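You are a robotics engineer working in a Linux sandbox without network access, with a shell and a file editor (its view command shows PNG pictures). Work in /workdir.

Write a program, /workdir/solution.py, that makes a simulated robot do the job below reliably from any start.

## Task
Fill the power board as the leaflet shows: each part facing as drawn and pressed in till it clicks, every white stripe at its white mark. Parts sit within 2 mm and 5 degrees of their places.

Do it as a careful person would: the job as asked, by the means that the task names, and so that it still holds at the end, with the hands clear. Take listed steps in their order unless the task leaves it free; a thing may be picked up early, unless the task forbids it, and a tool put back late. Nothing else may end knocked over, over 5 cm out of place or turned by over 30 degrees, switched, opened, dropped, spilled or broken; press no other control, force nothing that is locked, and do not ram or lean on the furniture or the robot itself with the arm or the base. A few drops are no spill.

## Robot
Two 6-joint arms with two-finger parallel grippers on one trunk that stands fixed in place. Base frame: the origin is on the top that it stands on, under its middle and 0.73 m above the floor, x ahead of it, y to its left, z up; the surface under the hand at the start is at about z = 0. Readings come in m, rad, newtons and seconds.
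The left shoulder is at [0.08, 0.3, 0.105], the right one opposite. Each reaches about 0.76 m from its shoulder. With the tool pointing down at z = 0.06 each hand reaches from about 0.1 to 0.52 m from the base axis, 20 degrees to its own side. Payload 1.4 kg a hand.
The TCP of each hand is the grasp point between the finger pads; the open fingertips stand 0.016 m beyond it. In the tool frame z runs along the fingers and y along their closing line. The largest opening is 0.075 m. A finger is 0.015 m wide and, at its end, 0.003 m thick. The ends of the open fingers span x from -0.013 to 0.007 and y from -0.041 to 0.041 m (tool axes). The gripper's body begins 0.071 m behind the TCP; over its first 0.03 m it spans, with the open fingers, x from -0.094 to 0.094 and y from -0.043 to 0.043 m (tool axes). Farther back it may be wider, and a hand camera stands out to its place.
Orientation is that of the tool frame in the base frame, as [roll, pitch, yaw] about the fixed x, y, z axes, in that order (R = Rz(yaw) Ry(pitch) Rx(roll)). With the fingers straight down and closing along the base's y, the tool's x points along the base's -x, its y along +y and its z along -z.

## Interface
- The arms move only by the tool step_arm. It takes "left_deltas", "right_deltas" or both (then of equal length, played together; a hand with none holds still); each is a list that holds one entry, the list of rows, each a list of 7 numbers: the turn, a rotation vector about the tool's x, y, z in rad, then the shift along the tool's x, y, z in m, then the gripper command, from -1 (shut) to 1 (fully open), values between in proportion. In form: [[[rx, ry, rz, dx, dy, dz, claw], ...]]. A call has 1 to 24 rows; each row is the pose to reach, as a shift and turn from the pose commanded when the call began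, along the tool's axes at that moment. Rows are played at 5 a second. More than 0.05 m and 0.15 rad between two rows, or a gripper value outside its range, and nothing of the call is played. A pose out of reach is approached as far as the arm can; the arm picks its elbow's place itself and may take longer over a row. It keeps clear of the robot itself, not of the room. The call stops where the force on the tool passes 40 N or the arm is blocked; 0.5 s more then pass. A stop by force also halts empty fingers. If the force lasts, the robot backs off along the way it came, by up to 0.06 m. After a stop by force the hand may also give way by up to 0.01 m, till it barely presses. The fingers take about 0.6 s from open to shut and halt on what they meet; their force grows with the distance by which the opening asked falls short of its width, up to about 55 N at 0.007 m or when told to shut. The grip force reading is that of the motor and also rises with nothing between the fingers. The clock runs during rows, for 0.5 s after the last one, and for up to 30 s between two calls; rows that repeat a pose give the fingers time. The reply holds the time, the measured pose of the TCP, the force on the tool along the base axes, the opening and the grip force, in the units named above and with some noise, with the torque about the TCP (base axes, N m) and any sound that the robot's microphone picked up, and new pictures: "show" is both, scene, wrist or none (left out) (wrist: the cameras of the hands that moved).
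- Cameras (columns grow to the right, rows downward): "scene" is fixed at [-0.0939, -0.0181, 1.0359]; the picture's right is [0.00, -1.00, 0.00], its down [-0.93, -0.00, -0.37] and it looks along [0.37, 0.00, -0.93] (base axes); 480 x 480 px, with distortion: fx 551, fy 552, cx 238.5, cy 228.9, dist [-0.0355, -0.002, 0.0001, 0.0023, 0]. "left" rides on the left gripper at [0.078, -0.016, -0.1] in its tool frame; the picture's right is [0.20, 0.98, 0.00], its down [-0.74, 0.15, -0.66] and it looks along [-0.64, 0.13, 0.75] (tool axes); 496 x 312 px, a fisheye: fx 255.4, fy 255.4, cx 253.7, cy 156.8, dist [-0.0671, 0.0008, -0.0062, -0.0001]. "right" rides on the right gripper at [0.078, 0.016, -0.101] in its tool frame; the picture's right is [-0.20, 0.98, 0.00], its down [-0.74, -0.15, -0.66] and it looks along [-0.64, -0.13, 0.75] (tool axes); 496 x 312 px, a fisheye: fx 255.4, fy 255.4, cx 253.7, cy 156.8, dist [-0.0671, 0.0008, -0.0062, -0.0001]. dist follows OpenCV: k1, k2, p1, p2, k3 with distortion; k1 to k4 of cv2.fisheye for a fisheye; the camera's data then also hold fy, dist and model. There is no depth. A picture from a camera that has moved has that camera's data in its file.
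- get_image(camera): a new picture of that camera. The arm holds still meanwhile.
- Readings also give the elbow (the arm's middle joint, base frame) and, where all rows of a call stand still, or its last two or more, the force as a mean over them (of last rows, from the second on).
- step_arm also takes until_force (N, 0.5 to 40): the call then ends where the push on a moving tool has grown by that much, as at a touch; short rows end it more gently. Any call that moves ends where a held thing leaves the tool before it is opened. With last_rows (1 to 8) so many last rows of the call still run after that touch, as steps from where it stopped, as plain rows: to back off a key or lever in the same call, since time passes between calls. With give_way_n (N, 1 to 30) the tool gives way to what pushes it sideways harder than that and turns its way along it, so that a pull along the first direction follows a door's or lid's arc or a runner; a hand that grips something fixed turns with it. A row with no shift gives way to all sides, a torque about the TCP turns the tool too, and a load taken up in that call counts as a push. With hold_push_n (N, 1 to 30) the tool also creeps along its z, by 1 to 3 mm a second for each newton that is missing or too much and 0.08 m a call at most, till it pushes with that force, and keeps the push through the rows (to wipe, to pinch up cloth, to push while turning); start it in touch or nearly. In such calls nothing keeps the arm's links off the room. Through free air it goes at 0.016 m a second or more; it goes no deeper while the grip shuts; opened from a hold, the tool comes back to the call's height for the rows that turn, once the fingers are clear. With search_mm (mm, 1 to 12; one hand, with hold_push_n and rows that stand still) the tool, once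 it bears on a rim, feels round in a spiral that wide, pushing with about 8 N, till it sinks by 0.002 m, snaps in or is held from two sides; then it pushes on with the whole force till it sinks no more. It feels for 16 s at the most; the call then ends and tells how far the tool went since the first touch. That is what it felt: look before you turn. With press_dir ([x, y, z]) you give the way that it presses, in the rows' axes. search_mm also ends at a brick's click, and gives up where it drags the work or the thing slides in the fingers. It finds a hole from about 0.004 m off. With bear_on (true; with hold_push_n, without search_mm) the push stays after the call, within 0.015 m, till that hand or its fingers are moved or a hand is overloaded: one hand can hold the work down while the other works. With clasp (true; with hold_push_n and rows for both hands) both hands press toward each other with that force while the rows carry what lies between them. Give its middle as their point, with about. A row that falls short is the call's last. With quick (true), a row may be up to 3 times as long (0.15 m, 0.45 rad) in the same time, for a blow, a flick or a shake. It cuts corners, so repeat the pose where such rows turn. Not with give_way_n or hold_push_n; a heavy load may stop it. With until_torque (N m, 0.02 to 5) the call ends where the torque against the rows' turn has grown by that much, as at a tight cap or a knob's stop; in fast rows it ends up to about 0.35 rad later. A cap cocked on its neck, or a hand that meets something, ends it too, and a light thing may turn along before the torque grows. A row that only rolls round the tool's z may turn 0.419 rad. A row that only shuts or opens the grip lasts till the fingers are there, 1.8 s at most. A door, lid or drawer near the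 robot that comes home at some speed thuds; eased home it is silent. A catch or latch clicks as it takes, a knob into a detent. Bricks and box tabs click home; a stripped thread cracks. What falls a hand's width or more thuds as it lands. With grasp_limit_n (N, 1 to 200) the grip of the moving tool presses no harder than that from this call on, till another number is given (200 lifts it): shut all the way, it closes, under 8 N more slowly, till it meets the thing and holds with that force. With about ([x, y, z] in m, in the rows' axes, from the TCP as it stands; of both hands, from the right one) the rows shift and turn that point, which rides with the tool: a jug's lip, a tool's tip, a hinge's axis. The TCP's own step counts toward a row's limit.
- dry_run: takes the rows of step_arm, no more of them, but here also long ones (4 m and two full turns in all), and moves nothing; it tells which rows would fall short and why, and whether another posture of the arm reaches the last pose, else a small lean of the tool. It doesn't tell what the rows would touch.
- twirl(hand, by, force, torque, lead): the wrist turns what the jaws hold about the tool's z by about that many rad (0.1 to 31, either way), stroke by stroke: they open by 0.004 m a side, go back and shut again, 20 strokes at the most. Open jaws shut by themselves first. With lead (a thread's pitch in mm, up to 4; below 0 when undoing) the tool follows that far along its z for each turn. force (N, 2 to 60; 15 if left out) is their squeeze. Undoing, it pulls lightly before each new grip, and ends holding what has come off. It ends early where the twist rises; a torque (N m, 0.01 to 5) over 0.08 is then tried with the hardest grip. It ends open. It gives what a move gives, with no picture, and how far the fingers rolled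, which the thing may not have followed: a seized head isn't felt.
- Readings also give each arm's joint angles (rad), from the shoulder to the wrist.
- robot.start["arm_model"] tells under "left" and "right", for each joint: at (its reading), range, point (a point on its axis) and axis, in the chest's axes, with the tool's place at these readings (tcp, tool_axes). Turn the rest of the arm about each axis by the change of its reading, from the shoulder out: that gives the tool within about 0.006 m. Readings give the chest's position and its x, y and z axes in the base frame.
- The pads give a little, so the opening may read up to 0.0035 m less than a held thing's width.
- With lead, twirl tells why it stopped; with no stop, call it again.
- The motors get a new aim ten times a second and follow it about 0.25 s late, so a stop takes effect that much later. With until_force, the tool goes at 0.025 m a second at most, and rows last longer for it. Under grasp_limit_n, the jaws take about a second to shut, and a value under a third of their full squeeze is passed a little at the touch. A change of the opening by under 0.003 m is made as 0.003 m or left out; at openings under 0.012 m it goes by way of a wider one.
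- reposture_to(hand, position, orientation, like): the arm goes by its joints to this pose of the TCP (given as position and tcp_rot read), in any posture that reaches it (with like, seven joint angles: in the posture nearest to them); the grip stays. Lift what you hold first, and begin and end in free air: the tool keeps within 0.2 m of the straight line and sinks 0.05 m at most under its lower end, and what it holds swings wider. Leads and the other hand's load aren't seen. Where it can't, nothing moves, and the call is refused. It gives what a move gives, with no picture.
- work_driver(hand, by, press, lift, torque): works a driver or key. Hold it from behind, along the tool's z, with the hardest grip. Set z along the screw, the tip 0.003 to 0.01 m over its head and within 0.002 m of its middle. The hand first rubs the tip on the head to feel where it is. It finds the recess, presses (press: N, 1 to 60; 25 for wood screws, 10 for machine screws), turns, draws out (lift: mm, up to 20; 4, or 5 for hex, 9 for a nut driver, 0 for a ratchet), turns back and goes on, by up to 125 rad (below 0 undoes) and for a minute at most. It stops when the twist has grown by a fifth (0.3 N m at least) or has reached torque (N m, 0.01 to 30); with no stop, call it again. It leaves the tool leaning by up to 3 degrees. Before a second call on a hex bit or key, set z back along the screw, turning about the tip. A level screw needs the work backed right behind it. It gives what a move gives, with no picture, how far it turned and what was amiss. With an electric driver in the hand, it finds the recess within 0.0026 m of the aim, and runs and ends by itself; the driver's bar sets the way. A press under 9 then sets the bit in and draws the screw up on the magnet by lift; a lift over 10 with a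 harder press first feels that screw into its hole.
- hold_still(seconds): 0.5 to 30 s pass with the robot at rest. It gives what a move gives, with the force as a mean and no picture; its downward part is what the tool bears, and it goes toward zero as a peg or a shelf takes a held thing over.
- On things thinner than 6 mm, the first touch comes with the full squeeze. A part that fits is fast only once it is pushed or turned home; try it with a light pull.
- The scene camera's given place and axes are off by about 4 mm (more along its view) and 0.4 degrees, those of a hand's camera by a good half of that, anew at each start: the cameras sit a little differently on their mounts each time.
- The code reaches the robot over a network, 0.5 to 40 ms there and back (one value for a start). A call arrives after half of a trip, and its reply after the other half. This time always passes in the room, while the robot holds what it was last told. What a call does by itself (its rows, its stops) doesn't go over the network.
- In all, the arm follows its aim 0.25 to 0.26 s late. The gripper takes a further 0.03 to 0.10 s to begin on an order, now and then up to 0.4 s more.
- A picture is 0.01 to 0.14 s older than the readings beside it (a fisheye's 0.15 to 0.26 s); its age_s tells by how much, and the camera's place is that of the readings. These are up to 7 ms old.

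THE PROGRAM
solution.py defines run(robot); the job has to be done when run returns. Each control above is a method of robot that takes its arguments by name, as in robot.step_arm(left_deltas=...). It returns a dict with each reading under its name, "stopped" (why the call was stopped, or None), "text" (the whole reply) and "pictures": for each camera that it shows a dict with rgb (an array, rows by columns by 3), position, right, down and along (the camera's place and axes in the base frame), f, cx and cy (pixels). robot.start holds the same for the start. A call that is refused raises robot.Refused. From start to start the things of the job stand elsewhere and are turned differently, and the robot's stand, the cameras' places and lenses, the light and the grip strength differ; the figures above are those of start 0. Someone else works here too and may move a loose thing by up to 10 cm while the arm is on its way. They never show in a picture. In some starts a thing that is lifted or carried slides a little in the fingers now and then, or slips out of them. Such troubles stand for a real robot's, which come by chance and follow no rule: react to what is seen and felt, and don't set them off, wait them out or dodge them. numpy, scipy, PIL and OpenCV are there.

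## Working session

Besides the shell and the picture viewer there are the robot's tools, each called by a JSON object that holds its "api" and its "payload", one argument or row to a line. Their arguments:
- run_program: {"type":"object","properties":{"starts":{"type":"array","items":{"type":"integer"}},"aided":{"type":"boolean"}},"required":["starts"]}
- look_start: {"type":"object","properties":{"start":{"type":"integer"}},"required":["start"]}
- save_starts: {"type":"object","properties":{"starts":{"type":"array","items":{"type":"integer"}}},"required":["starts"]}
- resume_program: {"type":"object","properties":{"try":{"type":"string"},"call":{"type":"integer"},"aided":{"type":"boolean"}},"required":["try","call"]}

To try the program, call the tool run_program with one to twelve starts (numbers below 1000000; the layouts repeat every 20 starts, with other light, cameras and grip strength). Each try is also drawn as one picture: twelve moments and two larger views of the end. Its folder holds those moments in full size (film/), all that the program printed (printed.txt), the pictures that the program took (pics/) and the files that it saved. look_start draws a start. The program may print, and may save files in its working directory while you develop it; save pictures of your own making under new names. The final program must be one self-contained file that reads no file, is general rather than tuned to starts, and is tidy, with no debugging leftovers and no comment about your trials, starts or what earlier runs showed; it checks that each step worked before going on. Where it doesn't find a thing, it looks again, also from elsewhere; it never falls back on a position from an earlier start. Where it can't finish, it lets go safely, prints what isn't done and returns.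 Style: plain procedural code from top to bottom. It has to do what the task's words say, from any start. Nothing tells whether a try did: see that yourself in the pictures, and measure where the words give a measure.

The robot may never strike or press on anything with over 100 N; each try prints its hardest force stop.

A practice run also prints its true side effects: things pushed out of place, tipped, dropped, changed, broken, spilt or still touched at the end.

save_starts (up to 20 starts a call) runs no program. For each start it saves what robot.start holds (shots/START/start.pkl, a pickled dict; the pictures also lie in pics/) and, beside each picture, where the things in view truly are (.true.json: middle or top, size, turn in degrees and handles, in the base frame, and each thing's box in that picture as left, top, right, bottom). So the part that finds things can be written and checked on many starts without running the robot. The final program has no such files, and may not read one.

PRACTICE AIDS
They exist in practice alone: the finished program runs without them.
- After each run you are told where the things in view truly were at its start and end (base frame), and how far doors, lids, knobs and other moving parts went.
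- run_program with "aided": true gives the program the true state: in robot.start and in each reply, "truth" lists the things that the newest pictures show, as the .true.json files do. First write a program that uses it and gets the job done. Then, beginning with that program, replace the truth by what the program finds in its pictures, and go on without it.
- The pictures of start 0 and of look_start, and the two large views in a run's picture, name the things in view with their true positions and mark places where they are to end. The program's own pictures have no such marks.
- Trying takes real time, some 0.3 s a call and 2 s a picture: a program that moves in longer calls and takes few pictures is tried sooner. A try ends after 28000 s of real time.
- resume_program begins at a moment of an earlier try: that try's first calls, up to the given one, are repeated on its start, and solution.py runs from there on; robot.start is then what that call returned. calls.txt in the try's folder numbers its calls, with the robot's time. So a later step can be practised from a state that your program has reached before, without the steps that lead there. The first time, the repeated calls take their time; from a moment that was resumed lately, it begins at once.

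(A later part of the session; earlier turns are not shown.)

{"api": "run_program", "payload": {
  "starts": [62,63,11,13,14,75,17,19],
  "aided": true
}}

```text
start 62: the program ran to its end; ended at 1410 s after 882 calls; force stops 0; side effects: none; picture: runs/022_start62/film.png
truly, at the start (base frame, m): striped capacitor middle [0.058, 0.123, 0.018], turned 173.0 degrees; striped capacitor middle [0.319, 0.362, 0.018], turned -11.0 degrees; striped capacitor middle [0.233, 0.357, 0.017], turned 2.0 degrees; board relay middle [0.431, 0.145, 0.008], turned -176.0 degrees; board relay middle [0.147, 0.145, 0.008], turned -21.0 degrees; ring choke middle [0.113, 0.065, 0.008], turned -111.0 degrees; finned rectifier middle [0.079, -0.076, 0.013], turned 133.0 degrees; board transformer middle [0.238, -0.256, 0.016], turned 175.0 degrees; terminal block middle [0.461, -0.238, 0.008], turned -3.0 degrees; cartridge fuse middle [0.218, -0.187, 0.017], turned -102.0 degrees; cartridge fuse middle [0.222, 0.181, 0.005], turned -12.0 degrees; control card middle [0.196, 0.048, 0.011], turned -138.0 degrees; fan housing middle [0.31, -0.355, 0.021], turned -90.0 degrees; pink parts pad middle [0.3, 0.255, 0.006], turned -90.0 degrees; gas nozzle middle [0.31, 0.45, 0.039], turned -90.0 degrees; grey parts pad middle [0.312, -0.139, 0.011], turned -94.0 degrees
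truly, at the end (base frame, m): striped capacitor middle [0.349, 0.133, 0.043], turned -90.0 degrees; striped capacitor middle [0.349, 0.088, 0.043], turned -90.0 degrees; striped capacitor middle [0.349, 0.043, 0.043], turned -90.0 degrees; board relay middle [0.247, 0.137, 0.029], turned -90.0 degrees; board relay middle [0.247, 0.094, 0.029], turned -90.0 degrees; ring choke middle [0.298, 0.058, 0.034], turned 89.0 degrees; finned rectifier middle [0.35, -0.022, 0.038], turned -91.0 degrees; board transformer middle [0.296, 0.125, 0.037], turned -90.0 degrees; terminal block middle [0.245, -0.028, 0.028], turned -90.0 degrees; cartridge fuse middle [0.266, 0.038, 0.029], turned -90.0 degrees; cartridge fuse middle [0.239, 0.038, 0.029], turned 90.0 degrees; control card middle [0.287, -0.016, 0.044], turned -90.0 degrees; gas nozzle middle [0.31, 0.45, 0.039], turned -90.0 degrees; fan housing middle [0.31, -0.355, 0.021], turned -90.0 degrees; push rivet middle [0.19, -0.412, 0.014], turned -90.0 degrees; push rivet middle [0.19, -0.457, 0.014], turned -90.0 degrees
True S12+14 114.3
0 fus E1.1 E1.1 Pr top 12N Ir1 86s 
1 fus Gl? lose-fus E0.0(28/1) S12+1 E1.1 Pl Dl? E0.8 Pl top 12N Il1 188s 
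2 rel E0.9 E1.1 Pl Hl 12N Ir1 93s 
3 rel Pl Hl 12N Ir2 81s 
4 ter E1.0 Pr Hr 17N Il1 79s 
5 cho E1.1 Pr Hr 17N Il1 87s 
6 tra E1.0 Pr Hr 22N Il1 75s 
7 con E1.1 Pl Hl 7N Ir1 74s 
8 rec E0.9 Pl? Pr Hr? Hr 26N Il1 114s 
9 cap E1.4 E1.1 lose-cap E0.0(75/0) S12+1 E1.5 Pr? Pr Hr 17N Il2 209s 
10 cap Pl Hl 17N Ir1 88s 
11 cap Pl Hl Hr? blk 17N Ir2 116s 
VERDICT ALL OK
t1410 cpu210 mem461

start 63: the program ran to its end; ended at 1281 s after 796 calls; force stops 0; side effects: none; picture: runs/022_start63/film.png
truly, at the start (base frame, m): striped capacitor middle [0.474, 0.431, 0.018], turned -116.0 degrees; striped capacitor middle [0.475, 0.177, 0.018], turned -20.0 degrees; striped capacitor middle [0.198, 0.132, 0.018], turned 17.0 degrees; board relay middle [0.492, 0.24, 0.008], turned -151.0 degrees; board relay middle [0.391, 0.406, 0.008], turned -13.0 degrees; ring choke middle [0.454, 0.106, 0.008], turned -69.0 degrees; finned rectifier middle [0.254, -0.202, 0.013], turned 176.0 degrees; board transformer middle [0.087, -0.094, 0.022], turned -114.0 degrees; terminal block middle [0.223, 0.049, 0.008], turned -114.0 degrees; cartridge fuse middle [0.276, -0.035, 0.005], turned 11.0 degrees; cartridge fuse middle [0.218, 0.229, 0.005], turned -70.0 degrees; control card middle [0.394, -0.132, 0.018], turned 123.0 degrees; fan housing middle [0.36, -0.305, 0.021], turned -90.0 degrees; pink parts pad middle [0.35, 0.305, 0.006], turned -90.0 degrees; push rivet middle [0.24, -0.272, 0.014], turned -90.0 degrees; push rivet middle [0.24, -0.317, 0.014], turned -90.0 degrees
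truly, at the end (base frame, m): striped capacitor middle [0.399, 0.138, 0.043], turned -90.0 degrees; striped capacitor middle [0.399, 0.093, 0.043], turned -90.0 degrees; striped capacitor middle [0.399, 0.183, 0.043], turned -90.0 degrees; board relay middle [0.297, 0.187, 0.029], turned -90.0 degrees; board relay middle [0.297, 0.144, 0.029], turned -90.0 degrees; ring choke middle [0.348, 0.108, 0.034], turned -90.0 degrees; finned rectifier middle [0.4, 0.028, 0.038], turned -90.0 degrees; board transformer middle [0.346, 0.175, 0.037], turned -90.0 degrees; terminal block middle [0.295, 0.022, 0.028], turned -90.0 degrees; cartridge fuse middle [0.289, 0.087, 0.029], turned -90.0 degrees; cartridge fuse middle [0.316, 0.088, 0.029], turned -90.0 degrees; control card middle [0.337, 0.034, 0.044], turned -90.0 degrees; push rivet middle [0.24, -0.407, 0.014], turned -90.0 degrees; gas nozzle middle [0.36, 0.5, 0.039], turned -90.0 degrees; push rivet middle [0.24, -0.362, 0.014], turned -90.0 degrees; shaft cap middle [0.27, -0.49, 0.006], turned -90.0 degrees
True S12+14 107.8
0 fus E1.0 E0.9 Pl top 12N Il1 92s 
1 fus Gr? lose-fus E0.0(47/12) S12+1 E1.0 Pl! E1.0 Pr top 12N Ir2 182s 
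2 rel E1.1 E1.2 Pl Hl 17N Ir2 100s 
3 rel Pl Hl 17N Ir1 69s 
4 ter E1.1 Pl Hl 12N Ir1 77s 
5 cho E1.1 Pr Hr Il!1 17N Il1 103s 
6 tra E1.2 Pr Hr 12N Il1 87s 
7 con E1.2 Pr Hr 12N Il2 92s 
8 rec E0.9 Pr Hr 17N Il1 77s 
9 cap E1.4 E1.3 E1.5 Pr Hr 17N Il2 125s 
10 cap Pl Hl 17N Ir2 85s 
11 cap Pl Hl 12N Ir1 79s 
VERDICT ALL OK
t1281 cpu182 mem473

start 11: the program ran to its end; ended at 1659 s after 984 calls; force stops 0; side effects: none; picture: runs/022_start11/film.png
truly, at the start (base frame, m): striped capacitor middle [0.449, 0.23, 0.022], turned -43.0 degrees; striped capacitor middle [0.443, 0.42, 0.018], turned -163.0 degrees; striped capacitor middle [0.195, 0.338, 0.018], turned 116.0 degrees; board relay middle [0.188, 0.147, 0.008], turned 161.0 degrees; board relay middle [0.235, 0.239, 0.012], turned -77.0 degrees; ring choke middle [0.244, 0.026, 0.008], turned 42.0 degrees; finned rectifier middle [0.188, -0.174, 0.013], turned -168.0 degrees; board transformer middle [0.16, 0.009, 0.022], turned -91.0 degrees; terminal block middle [0.204, -0.052, 0.008], turned -163.0 degrees; cartridge fuse middle [0.289, -0.207, 0.005], turned -75.0 degrees; cartridge fuse middle [0.513, -0.203, 0.005], turned -108.0 degrees; control card middle [0.446, 0.134, 0.011], turned 19.0 degrees; fan housing middle [0.36, -0.305, 0.021], turned -90.0 degrees; pink parts pad middle [0.35, 0.305, 0.006], turned -90.0 degrees; push rivet middle [0.24, -0.272, 0.014], turned -90.0 degrees; push rivet middle [0.24, -0.317, 0.014], turned -90.0 degrees
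truly, at the end (base frame, m): striped capacitor middle [0.449, 0.23, 0.022], turned -43.0 degrees; striped capacitor middle [0.399, 0.093, 0.043], turned -90.0 degrees; striped capacitor middle [0.399, 0.138, 0.043], turned -90.0 degrees; board relay middle [0.297, 0.187, 0.029], turned -90.0 degrees; board relay middle [0.297, 0.144, 0.029], turned -90.0 degrees; ring choke middle [0.348, 0.108, 0.034], turned -90.0 degrees; finned rectifier middle [0.4, 0.028, 0.038], turned -90.0 degrees; board transformer middle [0.346, 0.175, 0.037], turned -91.0 degrees; terminal block middle [0.295, 0.022, 0.028], turned -91.0 degrees; cartridge fuse middle [0.289, 0.088, 0.029], turned 90.0 degrees; cartridge fuse middle [0.316, 0.088, 0.029], turned -90.0 degrees; control card middle [0.337, 0.034, 0.044], turned -90.0 degrees; push rivet middle [0.24, -0.407, 0.014], turned -90.0 degrees; gas nozzle middle [0.36, 0.5, 0.039], turned -90.0 degrees; push rivet middle [0.24, -0.362, 0.014], turned -90.0 degrees; shaft cap middle [0.27, -0.49, 0.006], turned -90.0 degrees
True S12+14 113.9
0 fus E0.9 E1.0 Pr top 12N Ir2 91s 
1 fus Pr Dr? E0.9 Pl top 12N Il1 87s 
2 rel E1.1 E1.1(1/15) Pr Hr 17N Il1 86s 
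3 rel Pl? Pl Hl! Hl! Hl! Dl? E1.0 Pr Hr 17N Il1 198s 
4 ter E1.1(1/21) Pl? Pr Hr Hl blk 17N Ir2 134s 
5 cho E1.0 Pr Hr Il!1 17N Il1 112s 
6 tra E1.2 Pr Hr 17N Il1 83s 
7 con E1.0(1/12) Pl Hl 12N Ir1 83s 
8 rec E0.8 Pl Hl 17N Ir1 80s 
9 cap E1.2(6/0) E1.2 E1.2(3/7) Pr? Pl Hl Dr? E0.5(12/90) Pr? E0.8 Pr Hr Il? Il? Hl? Il? Il? Dl? E0.8 Pl Il? Il? Hl? Il? Hl? Dl? E1.1 Pl 418s FAILED
10 cap E0.8 Pl Il? 17N Il1 69s 
11 cap Pl Hl? Hl 22N Ir1 87s 
VERDICT 9cap:d45z0a0t0
t1659 cpu301 mem670

start 13: the program ran to its end; ended at 1559 s after 954 calls; force stops 0; side effects: none; picture: runs/022_start13/film.png
truly, at the start (base frame, m): striped capacitor middle [0.452, 0.328, 0.018], turned 166.0 degrees; striped capacitor middle [0.162, 0.268, 0.018], turned 171.0 degrees; striped capacitor middle [0.131, 0.056, 0.018], turned 119.0 degrees; board relay middle [0.198, -0.025, 0.008], turned -171.0 degrees; board relay middle [0.477, -0.082, 0.008], turned -165.0 degrees; ring choke middle [0.185, 0.148, 0.008], turned 117.0 degrees; finned rectifier middle [0.236, -0.096, 0.013], turned 143.0 degrees; board transformer middle [0.225, -0.195, 0.022], turned 67.0 degrees; terminal block middle [0.545, -0.306, 0.008], turned -157.0 degrees; cartridge fuse middle [0.487, -0.24, 0.017], turned 125.0 degrees; cartridge fuse middle [0.217, -0.295, 0.005], turned -58.0 degrees; control card middle [0.343, -0.299, 0.006], turned -96.0 degrees; gas nozzle middle [0.36, 0.4, 0.039], turned -90.0 degrees; pink parts pad middle [0.35, 0.205, 0.006], turned -90.0 degrees; grey parts pad middle [0.399, -0.195, 0.011], turned -88.0 degrees; fan housing middle [0.36, -0.405, 0.021], turned -90.0 degrees
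truly, at the end (base frame, m): striped capacitor middle [0.399, 0.038, 0.043], turned -90.0 degrees; striped capacitor middle [0.399, -0.007, 0.043], turned -90.0 degrees; striped capacitor middle [0.399, 0.083, 0.043], turned -90.0 degrees; board relay middle [0.297, 0.087, 0.029], turned -90.0 degrees; board relay middle [0.297, 0.044, 0.029], turned -90.0 degrees; ring choke middle [0.348, 0.008, 0.034], turned -90.0 degrees; finned rectifier middle [0.4, -0.072, 0.038], turned -91.0 degrees; board transformer middle [0.346, 0.075, 0.037], turned -90.0 degrees; terminal block middle [0.295, -0.078, 0.028], turned -91.0 degrees; cartridge fuse middle [0.289, -0.012, 0.029], turned 90.0 degrees; cartridge fuse middle [0.316, -0.012, 0.029], turned -90.0 degrees; control card middle [0.337, -0.066, 0.044], turned -90.0 degrees; gas nozzle middle [0.36, 0.4, 0.039], turned -90.0 degrees; copper contact tip middle [0.26, 0.455, 0.021], turned -90.0 degrees; fan housing middle [0.36, -0.405, 0.021], turned -90.0 degrees; push rivet middle [0.24, -0.417, 0.014], turned -90.0 degrees
True S12+14 107.4
0 fus E1.0 E1.0 Pr top 12N Ir1 84s 
1 fus Pr top 12N Ir1 50s 
2 rel E1.1 E1.1 Pl Hl 17N Ir1 99s 
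3 rel Pr Hr 17N Il1 73s 
4 ter E1.0 Pr Hr 12N Il2 91s 
5 cho E1.1 Pl Hl 12N Ir1 78s 
6 tra E1.1 Pr? E0.8 Pr? E1.0 Pr? E0.8 Pr? E1.0 Pr? E0.7 Gr? E0.7 Pr Hr 17N Il2 230s 
7 con E1.2 Pr Hr 7N Il1 75s 
8 rec E1.1 Pl Hl? Hl? Hl? Hl? Hl Ir? Dr? E0.6(4/90) Gr? E0.5(22/121) Pl! E0.7(3/180) Pr Hr Hl 17N Ir1 306s 
9 cap E1.4 E1.3 E1.3 Pr Hr 17N Il1 122s 
10 cap Pl? Pl Hl 17N Ir1 88s 
11 cap Pl? Pl Hl Hr blk 22Nt Il2 148s 
VERDICT ALL OK
t1558 cpu251 mem490

start 14: the program ran to its end; ended at 2122 s after 1491 calls; force stops 1, the hardest at 40 N; side effects: none; picture: runs/022_start14/film.png
truly, at the start (base frame, m): striped capacitor middle [0.444, 0.237, 0.018], turned -40.0 degrees; striped capacitor middle [0.157, -0.07, 0.018], turned 85.0 degrees; striped capacitor middle [0.452, 0.031, 0.022], turned -58.0 degrees; board relay middle [0.327, 0.215, 0.008], turned 173.0 degrees; board relay middle [0.487, -0.065, 0.008], turned -119.0 degrees; ring choke middle [0.419, 0.128, 0.026], turned 44.0 degrees; finned rectifier middle [0.513, -0.367, 0.013], turned -78.0 degrees; board transformer middle [0.501, -0.141, 0.022], turned 89.0 degrees; terminal block middle [0.123, -0.173, 0.008], turned 117.0 degrees; cartridge fuse middle [0.219, -0.114, 0.005], turned -32.0 degrees; cartridge fuse middle [0.353, -0.415, 0.005], turned -154.0 degrees; control card middle [0.176, -0.28, 0.006], turned -159.0 degrees; gas nozzle middle [0.36, 0.3, 0.039], turned -90.0 degrees; grey parts pad middle [0.35, -0.305, 0.011], turned -90.0 degrees; copper contact tip middle [0.26, 0.355, 0.021], turned -90.0 degrees; contact tip rack middle [0.26, 0.355, 0.006], turned -90.0 degrees
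truly, at the end (base frame, m): striped capacitor middle [0.179, -0.239, 0.023], turned 50.0 degrees; striped capacitor middle [0.157, -0.07, 0.018], turned 85.0 degrees; board relay middle [0.297, -0.013, 0.029], turned -90.0 degrees; board relay middle [0.297, -0.056, 0.029], turned -90.0 degrees; ring choke middle [0.167, -0.199, 0.008], turned 11.0 degrees; finned rectifier middle [0.4, -0.172, 0.038], turned -90.0 degrees; board transformer middle [0.184, -0.009, 0.022], turned -110.0 degrees; terminal block middle [0.295, -0.178, 0.028], turned -91.0 degrees; cartridge fuse middle [0.316, -0.112, 0.029], turned -90.0 degrees; cartridge fuse middle [0.289, -0.112, 0.029], turned -90.0 degrees; control card middle [0.337, -0.166, 0.044], turned -90.0 degrees; copper contact tip middle [0.26, 0.355, 0.021], turned -90.0 degrees; push rivet middle [0.24, -0.472, 0.014], turned -90.0 degrees; contact tip rack middle [0.26, 0.355, 0.006], turned -90.0 degrees; fan housing middle [0.36, -0.505, 0.021], turned -90.0 degrees; gas nozzle middle [0.36, 0.3, 0.039], turned -90.0 degrees
True S12+14 105.2
0 fus E1.0 E1.0 Pr top 26N Ir1 91s 
1 fus Pr top 22N Ir1 54s 
2 rel E1.0 E1.1 Pl Hl 17N Ir1 102s 
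3 rel Pr Hr 17N Il1 72s 
4 ter E0.8 Pr Hr 12N Il3 95s 
5 cho E1.1 Pl Il!8 Il!8 blk Il!8 Dl? E0.8(8/111) Pr! E0.8(4/132) Pl? Pl Hl Ir!2 Ir!8 Ir!8 422s FAILED
6 tra E1.0 Pr Hr Il!8 Il!8 Il!8 Dl? E1.0 Pr blk blk blk blk blk blk blk blk blk blk blk Ir!8 437s FAILED
7 con E1.3 Pr Hr blk 7N Il4 110s 
8 rec E0.9 Pr Hr Hl 17N Ir4 154s 
9 cap E1.4 lose-cap E0.0(48/6) E1.3 S12+0-cap Pl Hl blk blk blk blk blk Ir!8 blk Ir!8 Ir!8 434s FAILED
VERDICT 5cho:d210z-26a-79t95 6tra:d163z-15a-20t0 9cap:d248z-25a175t90 10cap:d242z-25a175t90 11cap:d245z-25a175t90
t2122 cpu241 mem473

start 75: the program ran to its end; ended at 1975 s after 1289 calls; force stops 3, the hardest at 40 N; side effects: none; picture: runs/022_start75/film.png
truly, at the start (base frame, m): striped capacitor middle [0.475, 0.127, 0.018], turned 82.0 degrees; striped capacitor middle [0.256, 0.231, 0.023], turned -140.0 degrees; striped capacitor middle [0.154, 0.318, 0.018], turned -83.0 degrees; board relay middle [0.15, 0.23, 0.008], turned 10.0 degrees; board relay middle [0.478, 0.224, 0.008], turned -148.0 degrees; ring choke middle [0.332, 0.423, 0.008], turned 45.0 degrees; finned rectifier middle [0.4, -0.199, 0.013], turned 15.0 degrees; board transformer middle [0.222, 0.082, 0.016], turned -99.0 degrees; terminal block middle [0.226, 0.009, 0.008], turned 163.0 degrees; cartridge fuse middle [0.116, -0.065, 0.005], turned -166.0 degrees; cartridge fuse middle [0.377, -0.15, 0.017], turned -149.0 degrees; control card middle [0.477, 0.007, 0.006], turned -118.0 degrees; fan housing middle [0.36, -0.305, 0.021], turned -90.0 degrees; pink parts pad middle [0.35, 0.305, 0.006], turned -90.0 degrees; push rivet middle [0.24, -0.272, 0.014], turned -90.0 degrees; push rivet middle [0.24, -0.317, 0.014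], turned -90.0 degrees
truly, at the end (base frame, m): striped capacitor middle [0.475, 0.127, 0.018], turned 82.0 degrees; striped capacitor middle [0.256, 0.231, 0.023], turned -140.0 degrees; striped capacitor middle [0.154, 0.318, 0.018], turned -83.0 degrees; board relay middle [0.297, 0.144, 0.029], turned -90.0 degrees; board relay middle [0.297, 0.187, 0.029], turned -90.0 degrees; ring choke middle [0.348, 0.108, 0.034], turned 90.0 degrees; finned rectifier middle [0.4, -0.199, 0.013], turned 15.0 degrees; board transformer middle [0.346, 0.175, 0.037], turned -90.0 degrees; terminal block middle [0.295, 0.022, 0.028], turned -91.0 degrees; cartridge fuse middle [0.316, 0.088, 0.029], turned -90.0 degrees; cartridge fuse middle [0.289, 0.089, 0.029], turned -90.0 degrees; control card middle [0.167, -0.086, 0.006], turned -156.0 degrees; push rivet middle [0.24, -0.407, 0.014], turned -90.0 degrees; gas nozzle middle [0.36, 0.5, 0.039], turned -90.0 degrees; push rivet middle [0.24, -0.362, 0.014], turned -90.0 degrees; shaft cap middle [0.27, -0.49, 0.006], turned -90.0 degrees
True S12+13(ter13/2)-fus S10+1 213.2
0 fus E0.6 lose-fus E0.0(11/4) S12+1 E0.5(12/2) Pl? lose-fus E0.0(12/2) S12+1 lose-fus E0.0 S4+1(fus152/57) lose-fus E0.0(152/57) S12+1 E0.5(9/14) Pl? Pl Il!1 top 12N Il2 371s 
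1 fus Pl? lose-fus E0.0 S12+1 E0.5(6/1) Pl top 12N Il1 135s 
2 rel E1.0(1/7) E1.0 Pl Hl blk 22N blk Ir2 103s 
3 rel Pl Hl Ir? Hr? Ir? Ir? Hr? Dr? E0.9(11/2) Pl? E1.1(7/3) Pl 17N Il1 182s 
4 ter E0.9(5/179) Pl Hl! Hl! Hl! Dl? E1.0 Pr Hr blk blk 17N Il6 249s 
5 cho E1.1 Pl Hl Ir? blk Ir!3 Ir!1 Dr? E0.9(3/31) Pr? Pr Hr 17N Il1 199s 
6 tra E1.1 Pr? E1.1 Pr? Pr Hr 17N Il1 105s 
7 con E1.1 Pl Hl blk blk Ir!3 blk blk blk Ir?8 blk blk blk Ir!8 Dr? E0.5(7/1) Pr 406s FAILED
VERDICT 7con:d208z-38a-66t90 8rec:d227z-25a105t90 9cap:d94z-25a172t90 10cap:d77z-25a172t90 11cap:d83z-25a172t90
t1975 cpu216 mem476

start 17: the program ran to its end; ended at 1751 s after 1135 calls; force stops 1, the hardest at 40 N; side effects: none; picture: runs/022_start17/film.png
truly, at the start (base frame, m): striped capacitor middle [0.386, 0.227, 0.018], turned -163.0 degrees; striped capacitor middle [0.472, -0.037, 0.018], turned 1.0 degrees; striped capacitor middle [0.29, 0.261, 0.018], turned -179.0 degrees; board relay middle [0.133, 0.09, 0.008], turned 165.0 degrees; board relay middle [0.457, 0.025, 0.008], turned 153.0 degrees; ring choke middle [0.099, -0.031, 0.008], turned 84.0 degrees; finned rectifier middle [0.174, -0.391, 0.013], turned -62.0 degrees; board transformer middle [0.546, -0.388, 0.022], turned -72.0 degrees; terminal block middle [0.348, -0.406, 0.008], turned 160.0 degrees; cartridge fuse middle [0.204, -0.21, 0.005], turned -48.0 degrees; cartridge fuse middle [0.167, -0.052, 0.005], turned -49.0 degrees; control card middle [0.319, -0.264, 0.018], turned -34.0 degrees; gas nozzle middle [0.36, 0.3, 0.039], turned -90.0 degrees; grey parts pad middle [0.35, -0.305, 0.011], turned -90.0 degrees; copper contact tip middle [0.26, 0.355, 0.021], turned -90.0 degrees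; contact tip rack middle [0.26, 0.355, 0.006], turned -90.0 degrees
truly, at the end (base frame, m): striped capacitor middle [0.399, -0.062, 0.043], turned -90.0 degrees; striped capacitor middle [0.399, -0.107, 0.043], turned -90.0 degrees; striped capacitor middle [0.399, -0.017, 0.043], turned -90.0 degrees; board relay middle [0.297, -0.013, 0.029], turned -90.0 degrees; board relay middle [0.297, -0.056, 0.029], turned -90.0 degrees; ring choke middle [0.348, -0.092, 0.034], turned -91.0 degrees; finned rectifier middle [0.4, -0.172, 0.038], turned -90.0 degrees; board transformer middle [0.346, -0.025, 0.037], turned -90.0 degrees; terminal block middle [0.295, -0.178, 0.028], turned -90.0 degrees; cartridge fuse middle [0.289, -0.112, 0.029], turned -90.0 degrees; cartridge fuse middle [0.316, -0.113, 0.029], turned -90.0 degrees; control card middle [0.104, -0.009, 0.006], turned -85.0 degrees; copper contact tip middle [0.26, 0.355, 0.021], turned -90.0 degrees; push rivet middle [0.24, -0.472, 0.014], turned -90.0 degrees; contact tip rack middle [0.26, 0.355, 0.006], turned -90.0 degrees; fan housing middle [0.36, -0.505, 0.021], turned -90.0 degrees
True S12+14 100.9
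0 fus E0.9 E1.0 Pr top 12N Ir2 90s 
1 fus Pr top 12N Ir1 46s 
2 rel E0.9 E0.8 Pl Hl 17N Ir2 94s 
3 rel Pl Hl 17N Ir1 79s 
4 ter E1.1 Pr Hr Hl Hr blk Il!1 Hl Hr Dl? E0.9(6/17) Pl? Pl Hl 12N Ir1 266s 
5 cho E1.1 Pl Hl 12N Ir3 110s 
6 tra E1.2 Pr Hr 12N Il1 84s 
7 con E1.3 Pr Hr Il? Il!8 Il!8 Dl? E1.3(2/180) Gr? E1.1(1/180) Gr? E1.4(0/178) Gr? E1.2(1/180) Gr? lose-con S4+1 E1.4(1/180) Gr? 424s FAILED
8 rec E0.9(6/178) Pr? Pr Hr Hl 17N Ir1 111s 
9 cap E1.2 E1.4(6/0) E1.3 Pl? Pl Hl 17N Ir1 122s 
10 cap Pl Hl? Hl blk 17N Ir3 126s 
11 cap Pl Hl 17N Ir1 90s 
VERDICT 7con:d281z-38a5t90
t1751 cpu255 mem466

start 19: the program ran to its end; ended at 1194 s after 776 calls; force stops 0; side effects: none; picture: runs/022_start19/film.png
truly, at the start (base frame, m): striped capacitor middle [0.464, 0.052, 0.018], turned 54.0 degrees; striped capacitor middle [0.492, 0.379, 0.018], turned -34.0 degrees; striped capacitor middle [0.185, 0.277, 0.018], turned -24.0 degrees; board relay middle [0.199, 0.156, 0.008], turned -127.0 degrees; board relay middle [0.476, 0.198, 0.008], turned 11.0 degrees; ring choke middle [0.411, 0.383, 0.013], turned 12.0 degrees; finned rectifier middle [0.137, -0.109, 0.013], turned 3.0 degrees; board transformer middle [0.171, -0.012, 0.022], turned 10.0 degrees; terminal block middle [0.501, -0.069, 0.008], turned -72.0 degrees; cartridge fuse middle [0.254, -0.021, 0.005], turned 133.0 degrees; cartridge fuse middle [0.151, 0.165, 0.005], turned 103.0 degrees; control card middle [0.313, -0.128, 0.018], turned -91.0 degrees; fan housing middle [0.36, -0.305, 0.021], turned -90.0 degrees; pink parts pad middle [0.35, 0.305, 0.006], turned -90.0 degrees; push rivet middle [0.24, -0.272, 0.014], turned -90.0 degrees; push rivet middle [0.24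, -0.317, 0.014], turned -90.0 degrees
truly, at the end (base frame, m): striped capacitor middle [0.399, 0.183, 0.043], turned -90.0 degrees; striped capacitor middle [0.399, 0.138, 0.043], turned -90.0 degrees; striped capacitor middle [0.399, 0.093, 0.043], turned -90.0 degrees; board relay middle [0.297, 0.187, 0.029], turned -90.0 degrees; board relay middle [0.297, 0.144, 0.029], turned -90.0 degrees; ring choke middle [0.348, 0.108, 0.034], turned 90.0 degrees; finned rectifier middle [0.4, 0.028, 0.038], turned -90.0 degrees; board transformer middle [0.346, 0.175, 0.037], turned -91.0 degrees; terminal block middle [0.295, 0.022, 0.028], turned -91.0 degrees; cartridge fuse middle [0.316, 0.088, 0.029], turned -90.0 degrees; cartridge fuse middle [0.289, 0.088, 0.029], turned 90.0 degrees; control card middle [0.337, 0.034, 0.044], turned -90.0 degrees; gas nozzle middle [0.36, 0.5, 0.039], turned -90.0 degrees; push rivet middle [0.24, -0.407, 0.014], turned -90.0 degrees; push rivet middle [0.24, -0.362, 0.014], turned -90.0 degrees; shaft cap middle [0.27, -0.49, 0.006], turned -90.0 degrees
True S12+14 107.7
0 fus E1.1 E0.9 Pl top 12N Il1 90s 
1 fus Pl top 12N Il1 47s 
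2 rel E1.1 E1.2 Pr Hr 17N Il1 94s 
3 rel Pl Hl 17N Ir1 75s 
4 ter E1.0 Pr Hr 17N Il1 84s 
5 cho E1.0(2/9) Pl Hl 17N Ir2 88s 
6 tra E1.1 Pr Hr 17N Il1 84s 
7 con E1.2 Pl Hl 12N Ir1 78s 
8 rec E0.8 Pr Hr 17N Il1 76s 
9 cap E1.3 E1.4 E1.3 Pr? Pr Hr! Hr 17N Il2 171s 
10 cap Pl Hl 17N Ir2 93s 
11 cap Pl Hl blk 12N Ir2 100s 
VERDICT ALL OK
t1194 cpu175 mem452
```

```bash
cd /workdir; awk '/^FILL 5/{f=1} f' runs/022_start14/trace.txt | awk '/^INSERT/{f=1} f' | grep -e 'fit#' -e '=>' -e '^INSERT' -e ' way' -e landed -e pressed -e watch -e 'view#' -e aim | cut -c1-150 | head -42
```

```text
INSERT left choke 545.3
  view#105 left m0 hold_look/insert
  fit#62 choke s0.84 t[0.3,0.2,0.1] d[0.0,-0.7,-0.9]  true[0,-1,1]y-92t4
 watch True [125,-17,149] angle 72.6 cpu1.2
  view#106 left m1 hold_look/insert
  view#107 right m1 hold_look/insert
  fit#63 choke s0.82 t[-0.1,0.6,0.2] d[0.1,-0.4,-0.4]  true[0,0,1]y-89t5
 aim [-0.0,0.0,0.0,-0.2]
  view#108 left m1 hold_look/seek_and_press
  fit#64 choke s0.79 t[-0.1,-1.8,0.4] d[-0.5,-0.7,-0.6]  true[0,1,3]y-90t6
 landed [3.5,-8.9,27.4,6.8] tilt [-53,-33]
 aim [-0.0,0.0,0.0,-0.2]
  view#109 left m1 hold_look/seek_and_press
  fit#65 choke s0.77 t[0.1,-0.9,0.5] d[-0.2,-0.0,-0.0]  true[0,0,2]y-91t7
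 landed [3.9,-9.7,27.8,-1.3] tilt [-70,-43]
 aim [-0.0,0.0,0.0,-0.2]
  view#110 left m1 hold_look/seek_and_press
  fit#66 choke s0.76 t[0.1,-1.1,0.3] d[-0.4,-0.1,-0.0]  true[0,1,2]y-91t7
 landed [3.8,-10.8,27.8,-7.3] tilt [-76,-48]
 aim [-0.0,0.0,0.0,-0.2]
  view#111 left m1 hold_look/seek_and_press
  fit#67 choke s0.78 t[0.2,-1.1,0.3] d[-0.2,-0.3,-0.3]  true[1,1,3]y-92t8
 landed [3.8,-10.9,27.6,-13.9] tilt [-80,-51]
 aim [-0.0,0.0,0.0,-0.2]
  view#112 left m2 hold_look/seek_and_press
  fit#68 choke s0.78 t[0.1,-1.1,0.3] d[-0.2,-0.3,-0.3]  true[1,1,3]y-92t7
 landed [4.2,-10.6,27.3,-13.1] tilt [-77,-55]
 aim [-0.0,0.0,0.0,-0.2]
  view#113 left m1 hold_look/seek_and_press
  fit#69 choke s0.73 t[-0.1,-0.8,0.4] d[0.1,0.0,0.0]  true[0,1,3]y-91t8
 landed [4.0,-9.7,27.5,0.5] tilt [-81,-55]
 aim [-0.0,0.0,0.0,-0.2]
  view#114 left m1 hold_look/seek_and_press
  fit#70 choke s0.75 t[0.1,-1.2,0.0] d[-0.2,-0.2,-0.2]  true[0,1,3]y-91t7
 landed [3.9,-8.9,27.7,2.1] tilt [-76,-65]
 aim [-0.0,0.0,0.0,-0.2]
  view#115 left m2 hold_look/seek_and_press
  fit#71 choke s0.75 t[-0.0,-0.7,0.1] d[-0.1,-0.4,-0.3]  true[1,0,3]y-91t8
 landed [3.1,-8.1,27.5,-1.9] tilt [-80,-65]
=> Il!8
 way left 1 0.9 direct w12 hold5.0
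INSERT left choke 593.6
```

View /workdir/runs/022_start14/film.png

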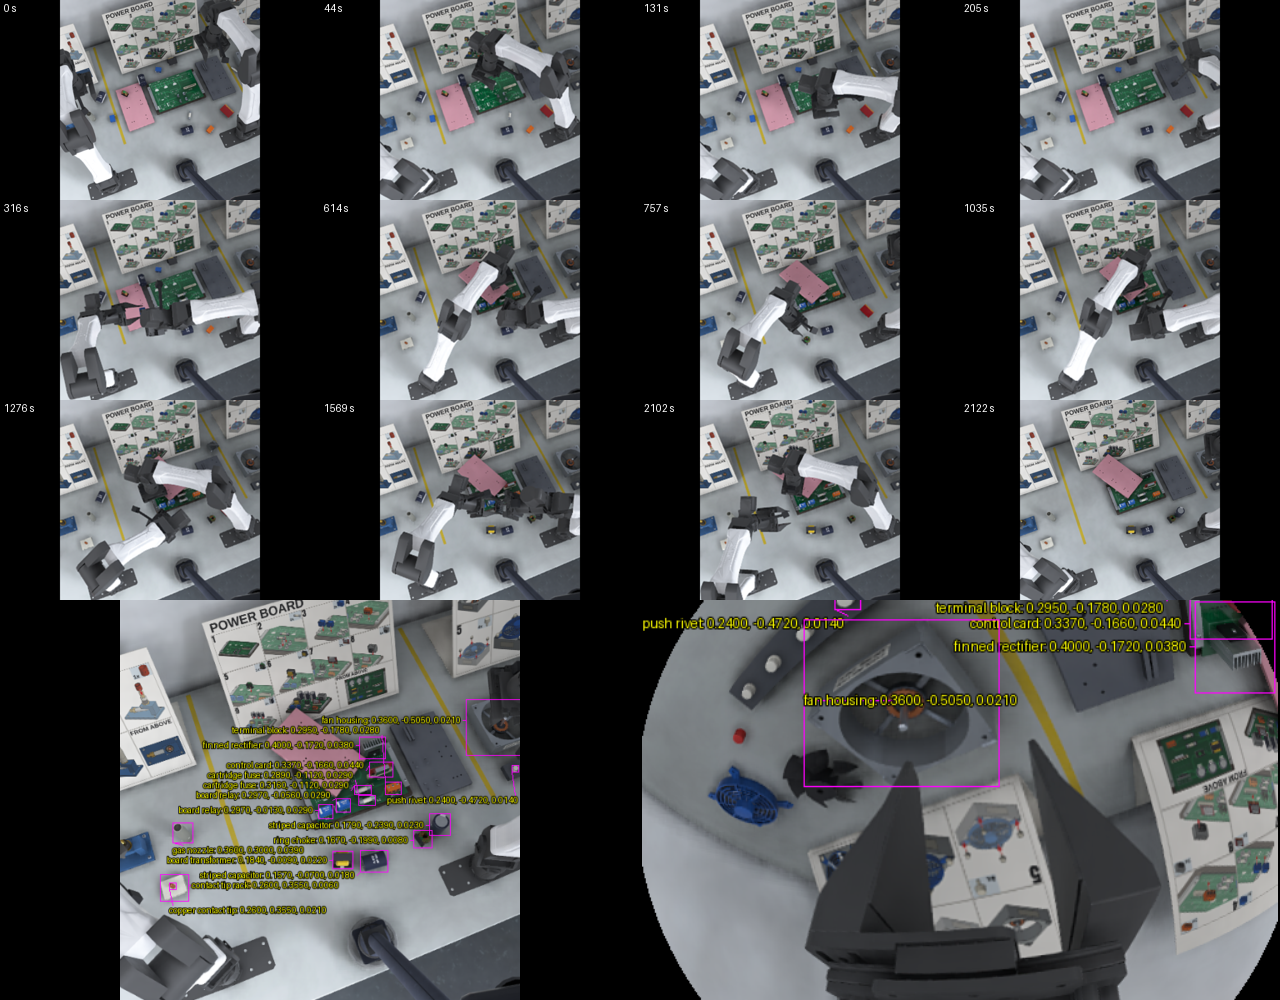

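```bash
cd /workdir; awk '/^FILL 5/{f=1} f' runs/022_start14/trace.txt | cut -c1-200 | head -36; cat fv.py | head -40; cat show.py
```

```text
FILL 5 choke
EXAMINE choke 518.7 [418,127,25]
    521.3 follow/travel   l p[410.6,128.5,115.2] e[-3,-33,21,4,9,-13] f[4.3,-2.7,1.6] w24.0
  view#100 left m13 examine/take_stock
    525.6 follow/travel   l p[388.6,140.5,90.0] e[-7,-15,12,-13,-13,6] f[3.3,-2.3,1.0] w24.0
  view#101 left m0 examine/take_stock
=> E1.1 [418,127,26] [ 0. -7.]
  fit#58 examine
 way left 1578 0.3 direct w12 hold9.1
 way right 329 3.0 direct w12 hold8.0
PICK left choke 525.6
    529.1 follow/travel   r p[300.3,-419.4,173.3] e[-6,-11,-8,6,14,-17] f[1.0,1.3,-1.0] w41.8
    530.2 grip/pick   l p[388.5,140.5,90.0] e[-7,-15,12,-13,-13,5] f[3.0,0.2,0.1] w26.9
    532.4 follow/travel   l p[413.3,127.5,84.2] e[2,20,-17,11,12,-13] f[-4.5,2.5,-2.2] w26.9
  view#102 left m0 pick/take_up
  fit#59 choke s0.83 t[0.3,2.9,2.1] d[-0.0,-0.6,0.0]  true[1,0,0]y44t0
    534.5 follow/glide   l p[413.7,118.3,57.8] e[3,15,-11,-8,12,9] f[-4.1,3.0,-2.2] w26.9
    535.6 follow/settle   l p[411.1,118.8,58.3] e[1,14,-8,5,6,-14] f[-3.8,2.1,-0.6] w26.9
  settle [-0.2,-0.0,0.1][0.1,1.9,-0.4] -> [0.4,0.1,-0.5][-1.2,-0.3,0.3]
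  view#103 left m0 pick/take_up
  fit#60 choke s0.94 t[-0.5,1.2,1.6] d[-0.7,-0.8,0.4]  true[1,1,-1]y44t0
    537.8 follow/glide   l p[412.9,120.8,38.9] e[-8,18,16,-15,-9,9] f[-0.6,0.6,1.8] w26.9
    539.0 follow/settle   l p[414.0,122.3,37.2] e[-7,16,12,-11,12,8] f[-0.1,-0.1,2.0] w26.9
  settle [0.1,-0.1,-0.2][-1.3,-0.3,1.1] -> [0.3,0.2,0.6][0.2,-0.4,-0.9]
    540.7 follow/glide   l p[413.6,122.2,33.8] e[-7,16,11,-10,-7,-10] f[0.7,-0.9,1.4] w26.9
    542.0 grip/close_on   l p[413.8,122.1,33.8] e[-6,16,10,-8,-5,-7] f[-0.4,-0.5,4.1] w12.2
    543.5 follow/glide   l p[414.3,124.8,42.6] e[-3,-36,-27,22,-13,0] f[-0.6,-0.4,-7.5] w12.1
    545.3 follow/glide   l p[416.0,121.1,76.1] e[3,-44,-23,26,-15,0] f[2.2,-0.2,-4.0] w12.1
  view#104 left m0 hold_look/pick
  fit#61 choke s0.70 t[-2.6,1.1,0.4] d[1.6,1.1,-0.6]  true[1,0,0]y47t3
=> Pl
 way left 1 0.6 direct w12 hold5.0
INSERT left choke 545.3
    548.9 follow/travel   l p[342.1,-90.0,79.3] e[1,-5,11,-5,6,-5] f[0.9,0.6,-2.6] w12.1
  view#105 left m0 hold_look/insert
  fit#62 choke s0.84 t[0.3,0.2,0.1] d[0.0,-0.7,-0.9]  true[0,-1,1]y-92t4
# python fv.py RUN_START [full] i j-k ...  : crops of logged fits;  vN = whole view N
from lib import *
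import pickle,sys,show,glob
def loads(path,keep=None):
    out=[]
    with open(path,'rb') as f:
        while f.peek(1):
            d=pickle.load(f); out.append(d if keep is None or len(out) in keep else None)
            if keep is not None and len(out)>max(keep): break
    return out
def crop(v,f,size=300,full=False,dots=True):
    m=model_of(f['kind']); C=inverse(v['camera'])
    px=project(v['lens'],carry(C@f['P'],m.corners)); c=(px.min(0)+px.max(0))/2; h=max(np.ptp(px,axis=0).max()/2*1.5,30)
    if full: h=110
    k=size/(2*h); M=np.array([[-k,0,k*(c[0]+h)],[0,-k,k*(c[1]+h)]])
    im=cv2.warpAffine(v['rgb'],M,(size,size),flags=cv2.INTER_CUBIC); im=(255*(im/255)**.75).astype(np.uint8)
    sh=showing_edges(m,inverse(C@f['P'])[:3,3])
    for q in project(v['lens'],carry(C@f['P'],m.edge[sh]))@M[:,:2].T+M[:,2]:
        if dots: cv2.circle(im,np.round(q).clip(-9,999).astype(int),1,(255,0,255),-1)
    return im
if __name__=='__main__':
    ims=[]; full=False; dots=True; size=240
    for a in sys.argv[1:]:
        if a=='full': full=True; size=400
        elif a=='big': size=400
        elif a=='bare': dots=not dots
        elif '_' in a: d='runs/'+a.replace('_','_start'); F=loads(d+'/fits.pkl')
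        elif a[0]=='v': ims.append(loads(d+'/views.pkl',[int(a[1:])])[-1]['rgb'][::-1,::-1]); size=400
        else:
            I=[i for i in (range(int(a.split('-')[0]),int(a.split('-')[1])+1) if '-' in a else [int(a)]) if i<len(F)]; V=loads(d+'/views.pkl',[F[i]['n'] for i in I])
            for i in I:
                im=crop(V[F[i]['n']],F[i],size,full,dots); cv2.putText(im,f"{i} {F[i]['tag'][-14:]} {F[i]['score']:.2f}",(2,12),0,.42,(255,255,0)); ims.append(im)
    show.sheet(ims,3 if size>300 else 5,'a')
import cv2,numpy as np
def sheet(ims,cols,name,scale=1,flip=False):
    ims=[np.ascontiguousarray(np.clip(i,0,255).astype(np.uint8)[::-1,::-1] if flip else np.clip(i,0,255).astype(np.uint8)) for i in ims]
    ims=[cv2.resize(i,None,fx=scale,fy=scale,interpolation=cv2.INTER_CUBIC) if scale!=1 else i for i in ims]
    h=max(i.shape[0] for i in ims);w=max(i.shape[1] for i in ims)
    out=np.zeros((h*((len(ims)+cols-1)//cols),w*cols,3),np.uint8)
    for k,i in enumerate(ims): out[k//cols*h:k//cols*h+i.shape[0],k%cols*w:k%cols*w+i.shape[1]]=i
    cv2.imwrite('/workdir/v/'+name+'.png',out[...,::-1])
```

```bash
cd /workdir; python fv.py 022_14 v100 v101 v102 v103 v104 v105
```

```text
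(no output)
```

View /workdir/v/a.png

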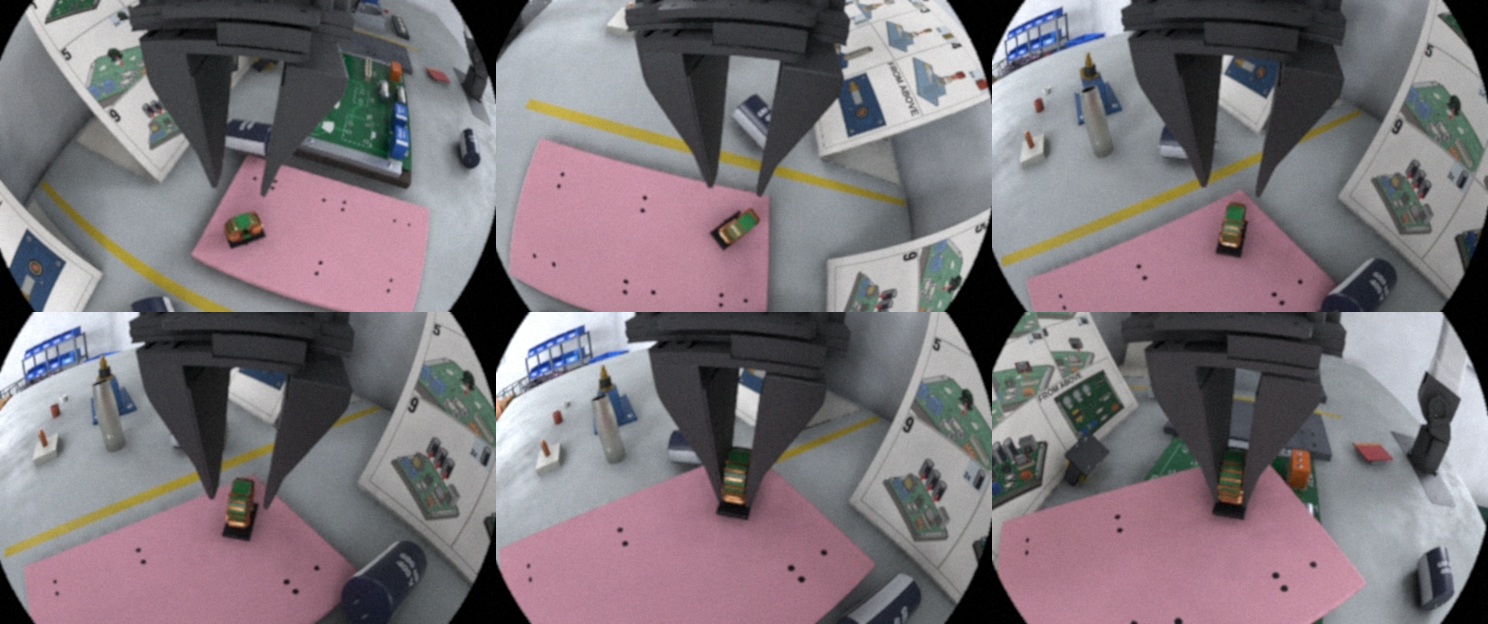

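```bash
cd /workdir; grep -e 'view#' runs/022_start75/trace.txt | head -30 | awk '{printf "%s %s %s; ", $1,$2,$3}'; echo; cat src/20_calib.py | sed -n 1,31p; cat src/20_calib.py | sed -n 57,141p; python fv.py 022_75 v0 v1 v2 v8 v9 v10
```

```text
view#0 scene m0; view#1 left m57; view#2 left m58; view#3 left m69; view#4 left m55; view#5 left m60; view#6 right m60; view#7 right m73; view#8 right m1; view#9 right m19; view#10 right m0; view#11 right m44; view#12 right m0; view#13 right m0; view#14 right m0; view#15 scene m0; view#16 right m1; view#17 left m54; view#18 left m44; view#19 right m1; view#20 right m0; view#21 left m18; view#22 right m0; view#23 left m0; view#24 right m1; view#25 left m57; view#26 right m0; view#27 left m1; view#28 scene m0; view#29 right m66; 


# ---------------------------------------------------------------- self-calibration on the board's print
# now.errors: the board's x, y, z and heading; then for each arm six joint offsets, six errors of the camera's mount,
# four of sag and six of the arm's foot.

ARM_ERRORS = {"left": slice(4, 26), "right": slice(26, 48)}
BACKLASH = np.array([0.003, 0.0013, 0.0005, 0.0005, 0.0014, 0.001])
READING_NOISE = np.diag([0.0018] * 3 + [0.0005] * 3) ** 2
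USUAL_TORQUES = np.array([7.5, 5.3, 0.4, 0])
MASSES = [(1, 1.3, (0, 0, 0.13)), (2, 0.9, (0.12, 0, 0.05)), (3, 0.45, (0.06, 0, 0.03)), (4, 0.4, (0.03, 0, 0)), (5, 0.7, (0.015, 0, 0.08))]


def usual_errors():
    """The mean and the covariance of now.errors before anything is seen."""
    mean = [[0, 0.007, 0.005, 0, 0, 0] + [0] * 6 + [0.0005, 0, 0.006, 0.006] + [0.0045 * SIDE[hand], -0.015, 0, 0, 0, -0.001] for hand in HANDS]
    arm = np.diag([0.008, 0.009, 0.009, 0.04, 0.035, 0.045] + [0.004] * 3 + [0.002] * 3 + [0.001, 0.0015, 0.003, 0.004]
                  + [0.003, 0.005, 0.002, 0.003, 0.003, 0.002])
    arm[19, 3] = 0.009
    root = block_diag(np.diag([0.012, 0.012, 0.0003, 0.03]), arm, arm)
    return np.r_[0.34, 0, BOARD_TOP, 0, np.ravel(mean)], root @ root.T


def set_errors(errors):
    now.errors = errors
    now.base = {hand: shift(shoulder(hand)) @ nudge(errors[ARM_ERRORS[hand]][16:]) @ shift(-shoulder(hand)) for hand in HANDS}


def board_pose():
    return pose(turn(now.errors[3] * Z), now.errors[:3])

def read_joints(hand):
    """The joint angles, refined by the tool's pose, which is read more finely."""
    q = np.array(now.reading[hand + "_joint angles"])[[0, 1, 3, 4, 5, 6]]
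    G, sharpness = tool_pose(hand, q), np.array([1, 1, 1, 6, 6, 6])
    J = jacobian(hand, q, G) * sharpness[:, None]
    return q + np.linalg.solve(J.T @ J + np.eye(6), J.T @ (sharpness * gap(G, now.base[hand] @ read_tool(hand))))


def taut_joints(hand):
    """The read joint angles less the play that the motors have taken up."""
    q = read_joints(hand)
    return q - BACKLASH * np.clip((now.aim[hand] - q) / 0.004, -1, 1)


def true_joints(hand):
    q = taut_joints(hand)
    return q + joint_errors(hand, q)


def true_tool(hand):
    return tool_pose(hand, true_joints(hand))


def expected_camera(hand, q):
    """The camera's pose over the board at these read joint angles, and how it depends on now.errors."""
    angles = q + joint_errors(hand, q)
    camera = tool_pose(hand, angles) @ camera_mount(hand)
    by_joints, J = jacobian(hand, angles, camera), np.zeros((6, len(now.errors)))
    J[:, ARM_ERRORS[hand]] = np.c_[by_joints, np.eye(6), by_joints[:, 1:5] * (weight_torques(hand, q) - USUAL_TORQUES),
                                   carry_nudge(shift(-shoulder(hand)) @ camera)]
    J[:, :4] = -carry_nudge(shift(-now.errors[:3]) @ camera)[:, [3, 4, 5, 2]]
    return inverse(board_pose()) @ camera, J


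def calibrate():
    """Fits now.errors to all the sights of the board."""
    for _ in range(2 if len(now.sights) < 12 else 1):
        trust = np.linalg.inv(now.first_spread)
        pull = trust @ (now.first_errors - now.errors)
        for sight in now.sights:
            camera, J = expected_camera(sight.hand, sight.q)
            blend = np.linalg.inv(np.eye(6) + sight.told @ READING_NOISE)
            miss = sight.told @ gap(camera, sight.camera) + sight.pull
            trust += J.T @ blend @ sight.told @ J
            pull += J.T @ blend @ miss
        now.spread = np.linalg.inv(trust)
        set_errors(now.errors + now.spread @ pull)


def tip_pixel(lens, grey, into, tip):
    """Where the outline of a finger ends, near the pixel at which its tip is expected."""
    start, inner = project(lens, carry(into, np.array([tip, tip - [0.008, 0, 0.012]])))
    steps = np.arange(-9, 9.1, 0.25)
    pixels = start + 0.2 * (start - inner) + np.stack(np.meshgrid(steps, steps), -1)
    patch = sample(grey, pixels)
    labels = ndimage.label(patch < np.mean(np.percentile(patch, (2, 70))))[0]
    spots = pixels[labels == np.bincount(labels[labels > 0], minlength=1).argmax()]
    along = spots @ unit(start - inner)
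    return spots[along > along.max() - 1.5].mean(0)


def find_fingertips(hand, views):
    """Sharpens the camera's mount by where the open fingertips show against the changing ground behind them."""
    lens, into = views[0].lens, inverse(camera_mount(hand))
    tips = np.array([[4.6, side * 39.5 - 0.5 * SIDE[hand], 16.1] for side in (1, -1)]) * MM
    grey = np.percentile([view.grey for view in views], 85, axis=0).astype(np.float32)
    seen, J = carry(into, tips), np.zeros((4, len(now.errors)))
    J[:, ARM_ERRORS[hand]][:, 6:12] = -(pixel_jacobian(lens, seen) @ motion_jacobian(seen)).reshape(4, 6)
    miss = np.ravel([tip_pixel(lens, grey, into, tip) for tip in tips] - project(lens, seen))
    if miss @ np.linalg.solve(J @ now.spread @ J.T + 0.5 ** 2 * np.eye(4), miss) < 25:
        gain = now.first_spread @ J.T @ np.linalg.inv(J @ now.first_spread @ J.T + 0.5 ** 2 * np.eye(4))
        now.first_errors = now.first_errors + gain @ (miss + J @ (now.errors - now.first_errors))
        now.first_spread = now.first_spread - gain @ J @ now.first_spread
        calibrate()


def place_view(view):
    """Sets the camera's pose of a hand's picture from the joint angles and, where it shows, from the board. An arm under strain teaches nothing."""
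    (camera, J), strained = expected_camera(view.hand, view.q), now.strained[view.hand]
    fitted, told, pull, view.marks = register(view, camera, J @ now.spread @ J.T + READING_NOISE * (9 if strained else 1))
    if view.marks >= 10 and not strained:
        now.sights = [s for s in now.sights if s.hand != view.hand or s.marks > view.marks + 5 or abs(s.q - view.q).max() > 0.15]
        now.sights.append(Record(hand=view.hand, q=view.q, camera=fitted, told=told, pull=pull, marks=view.marks))
        calibrate()
    view.camera = board_pose() @ (fitted if view.marks >= 4 else camera)
```

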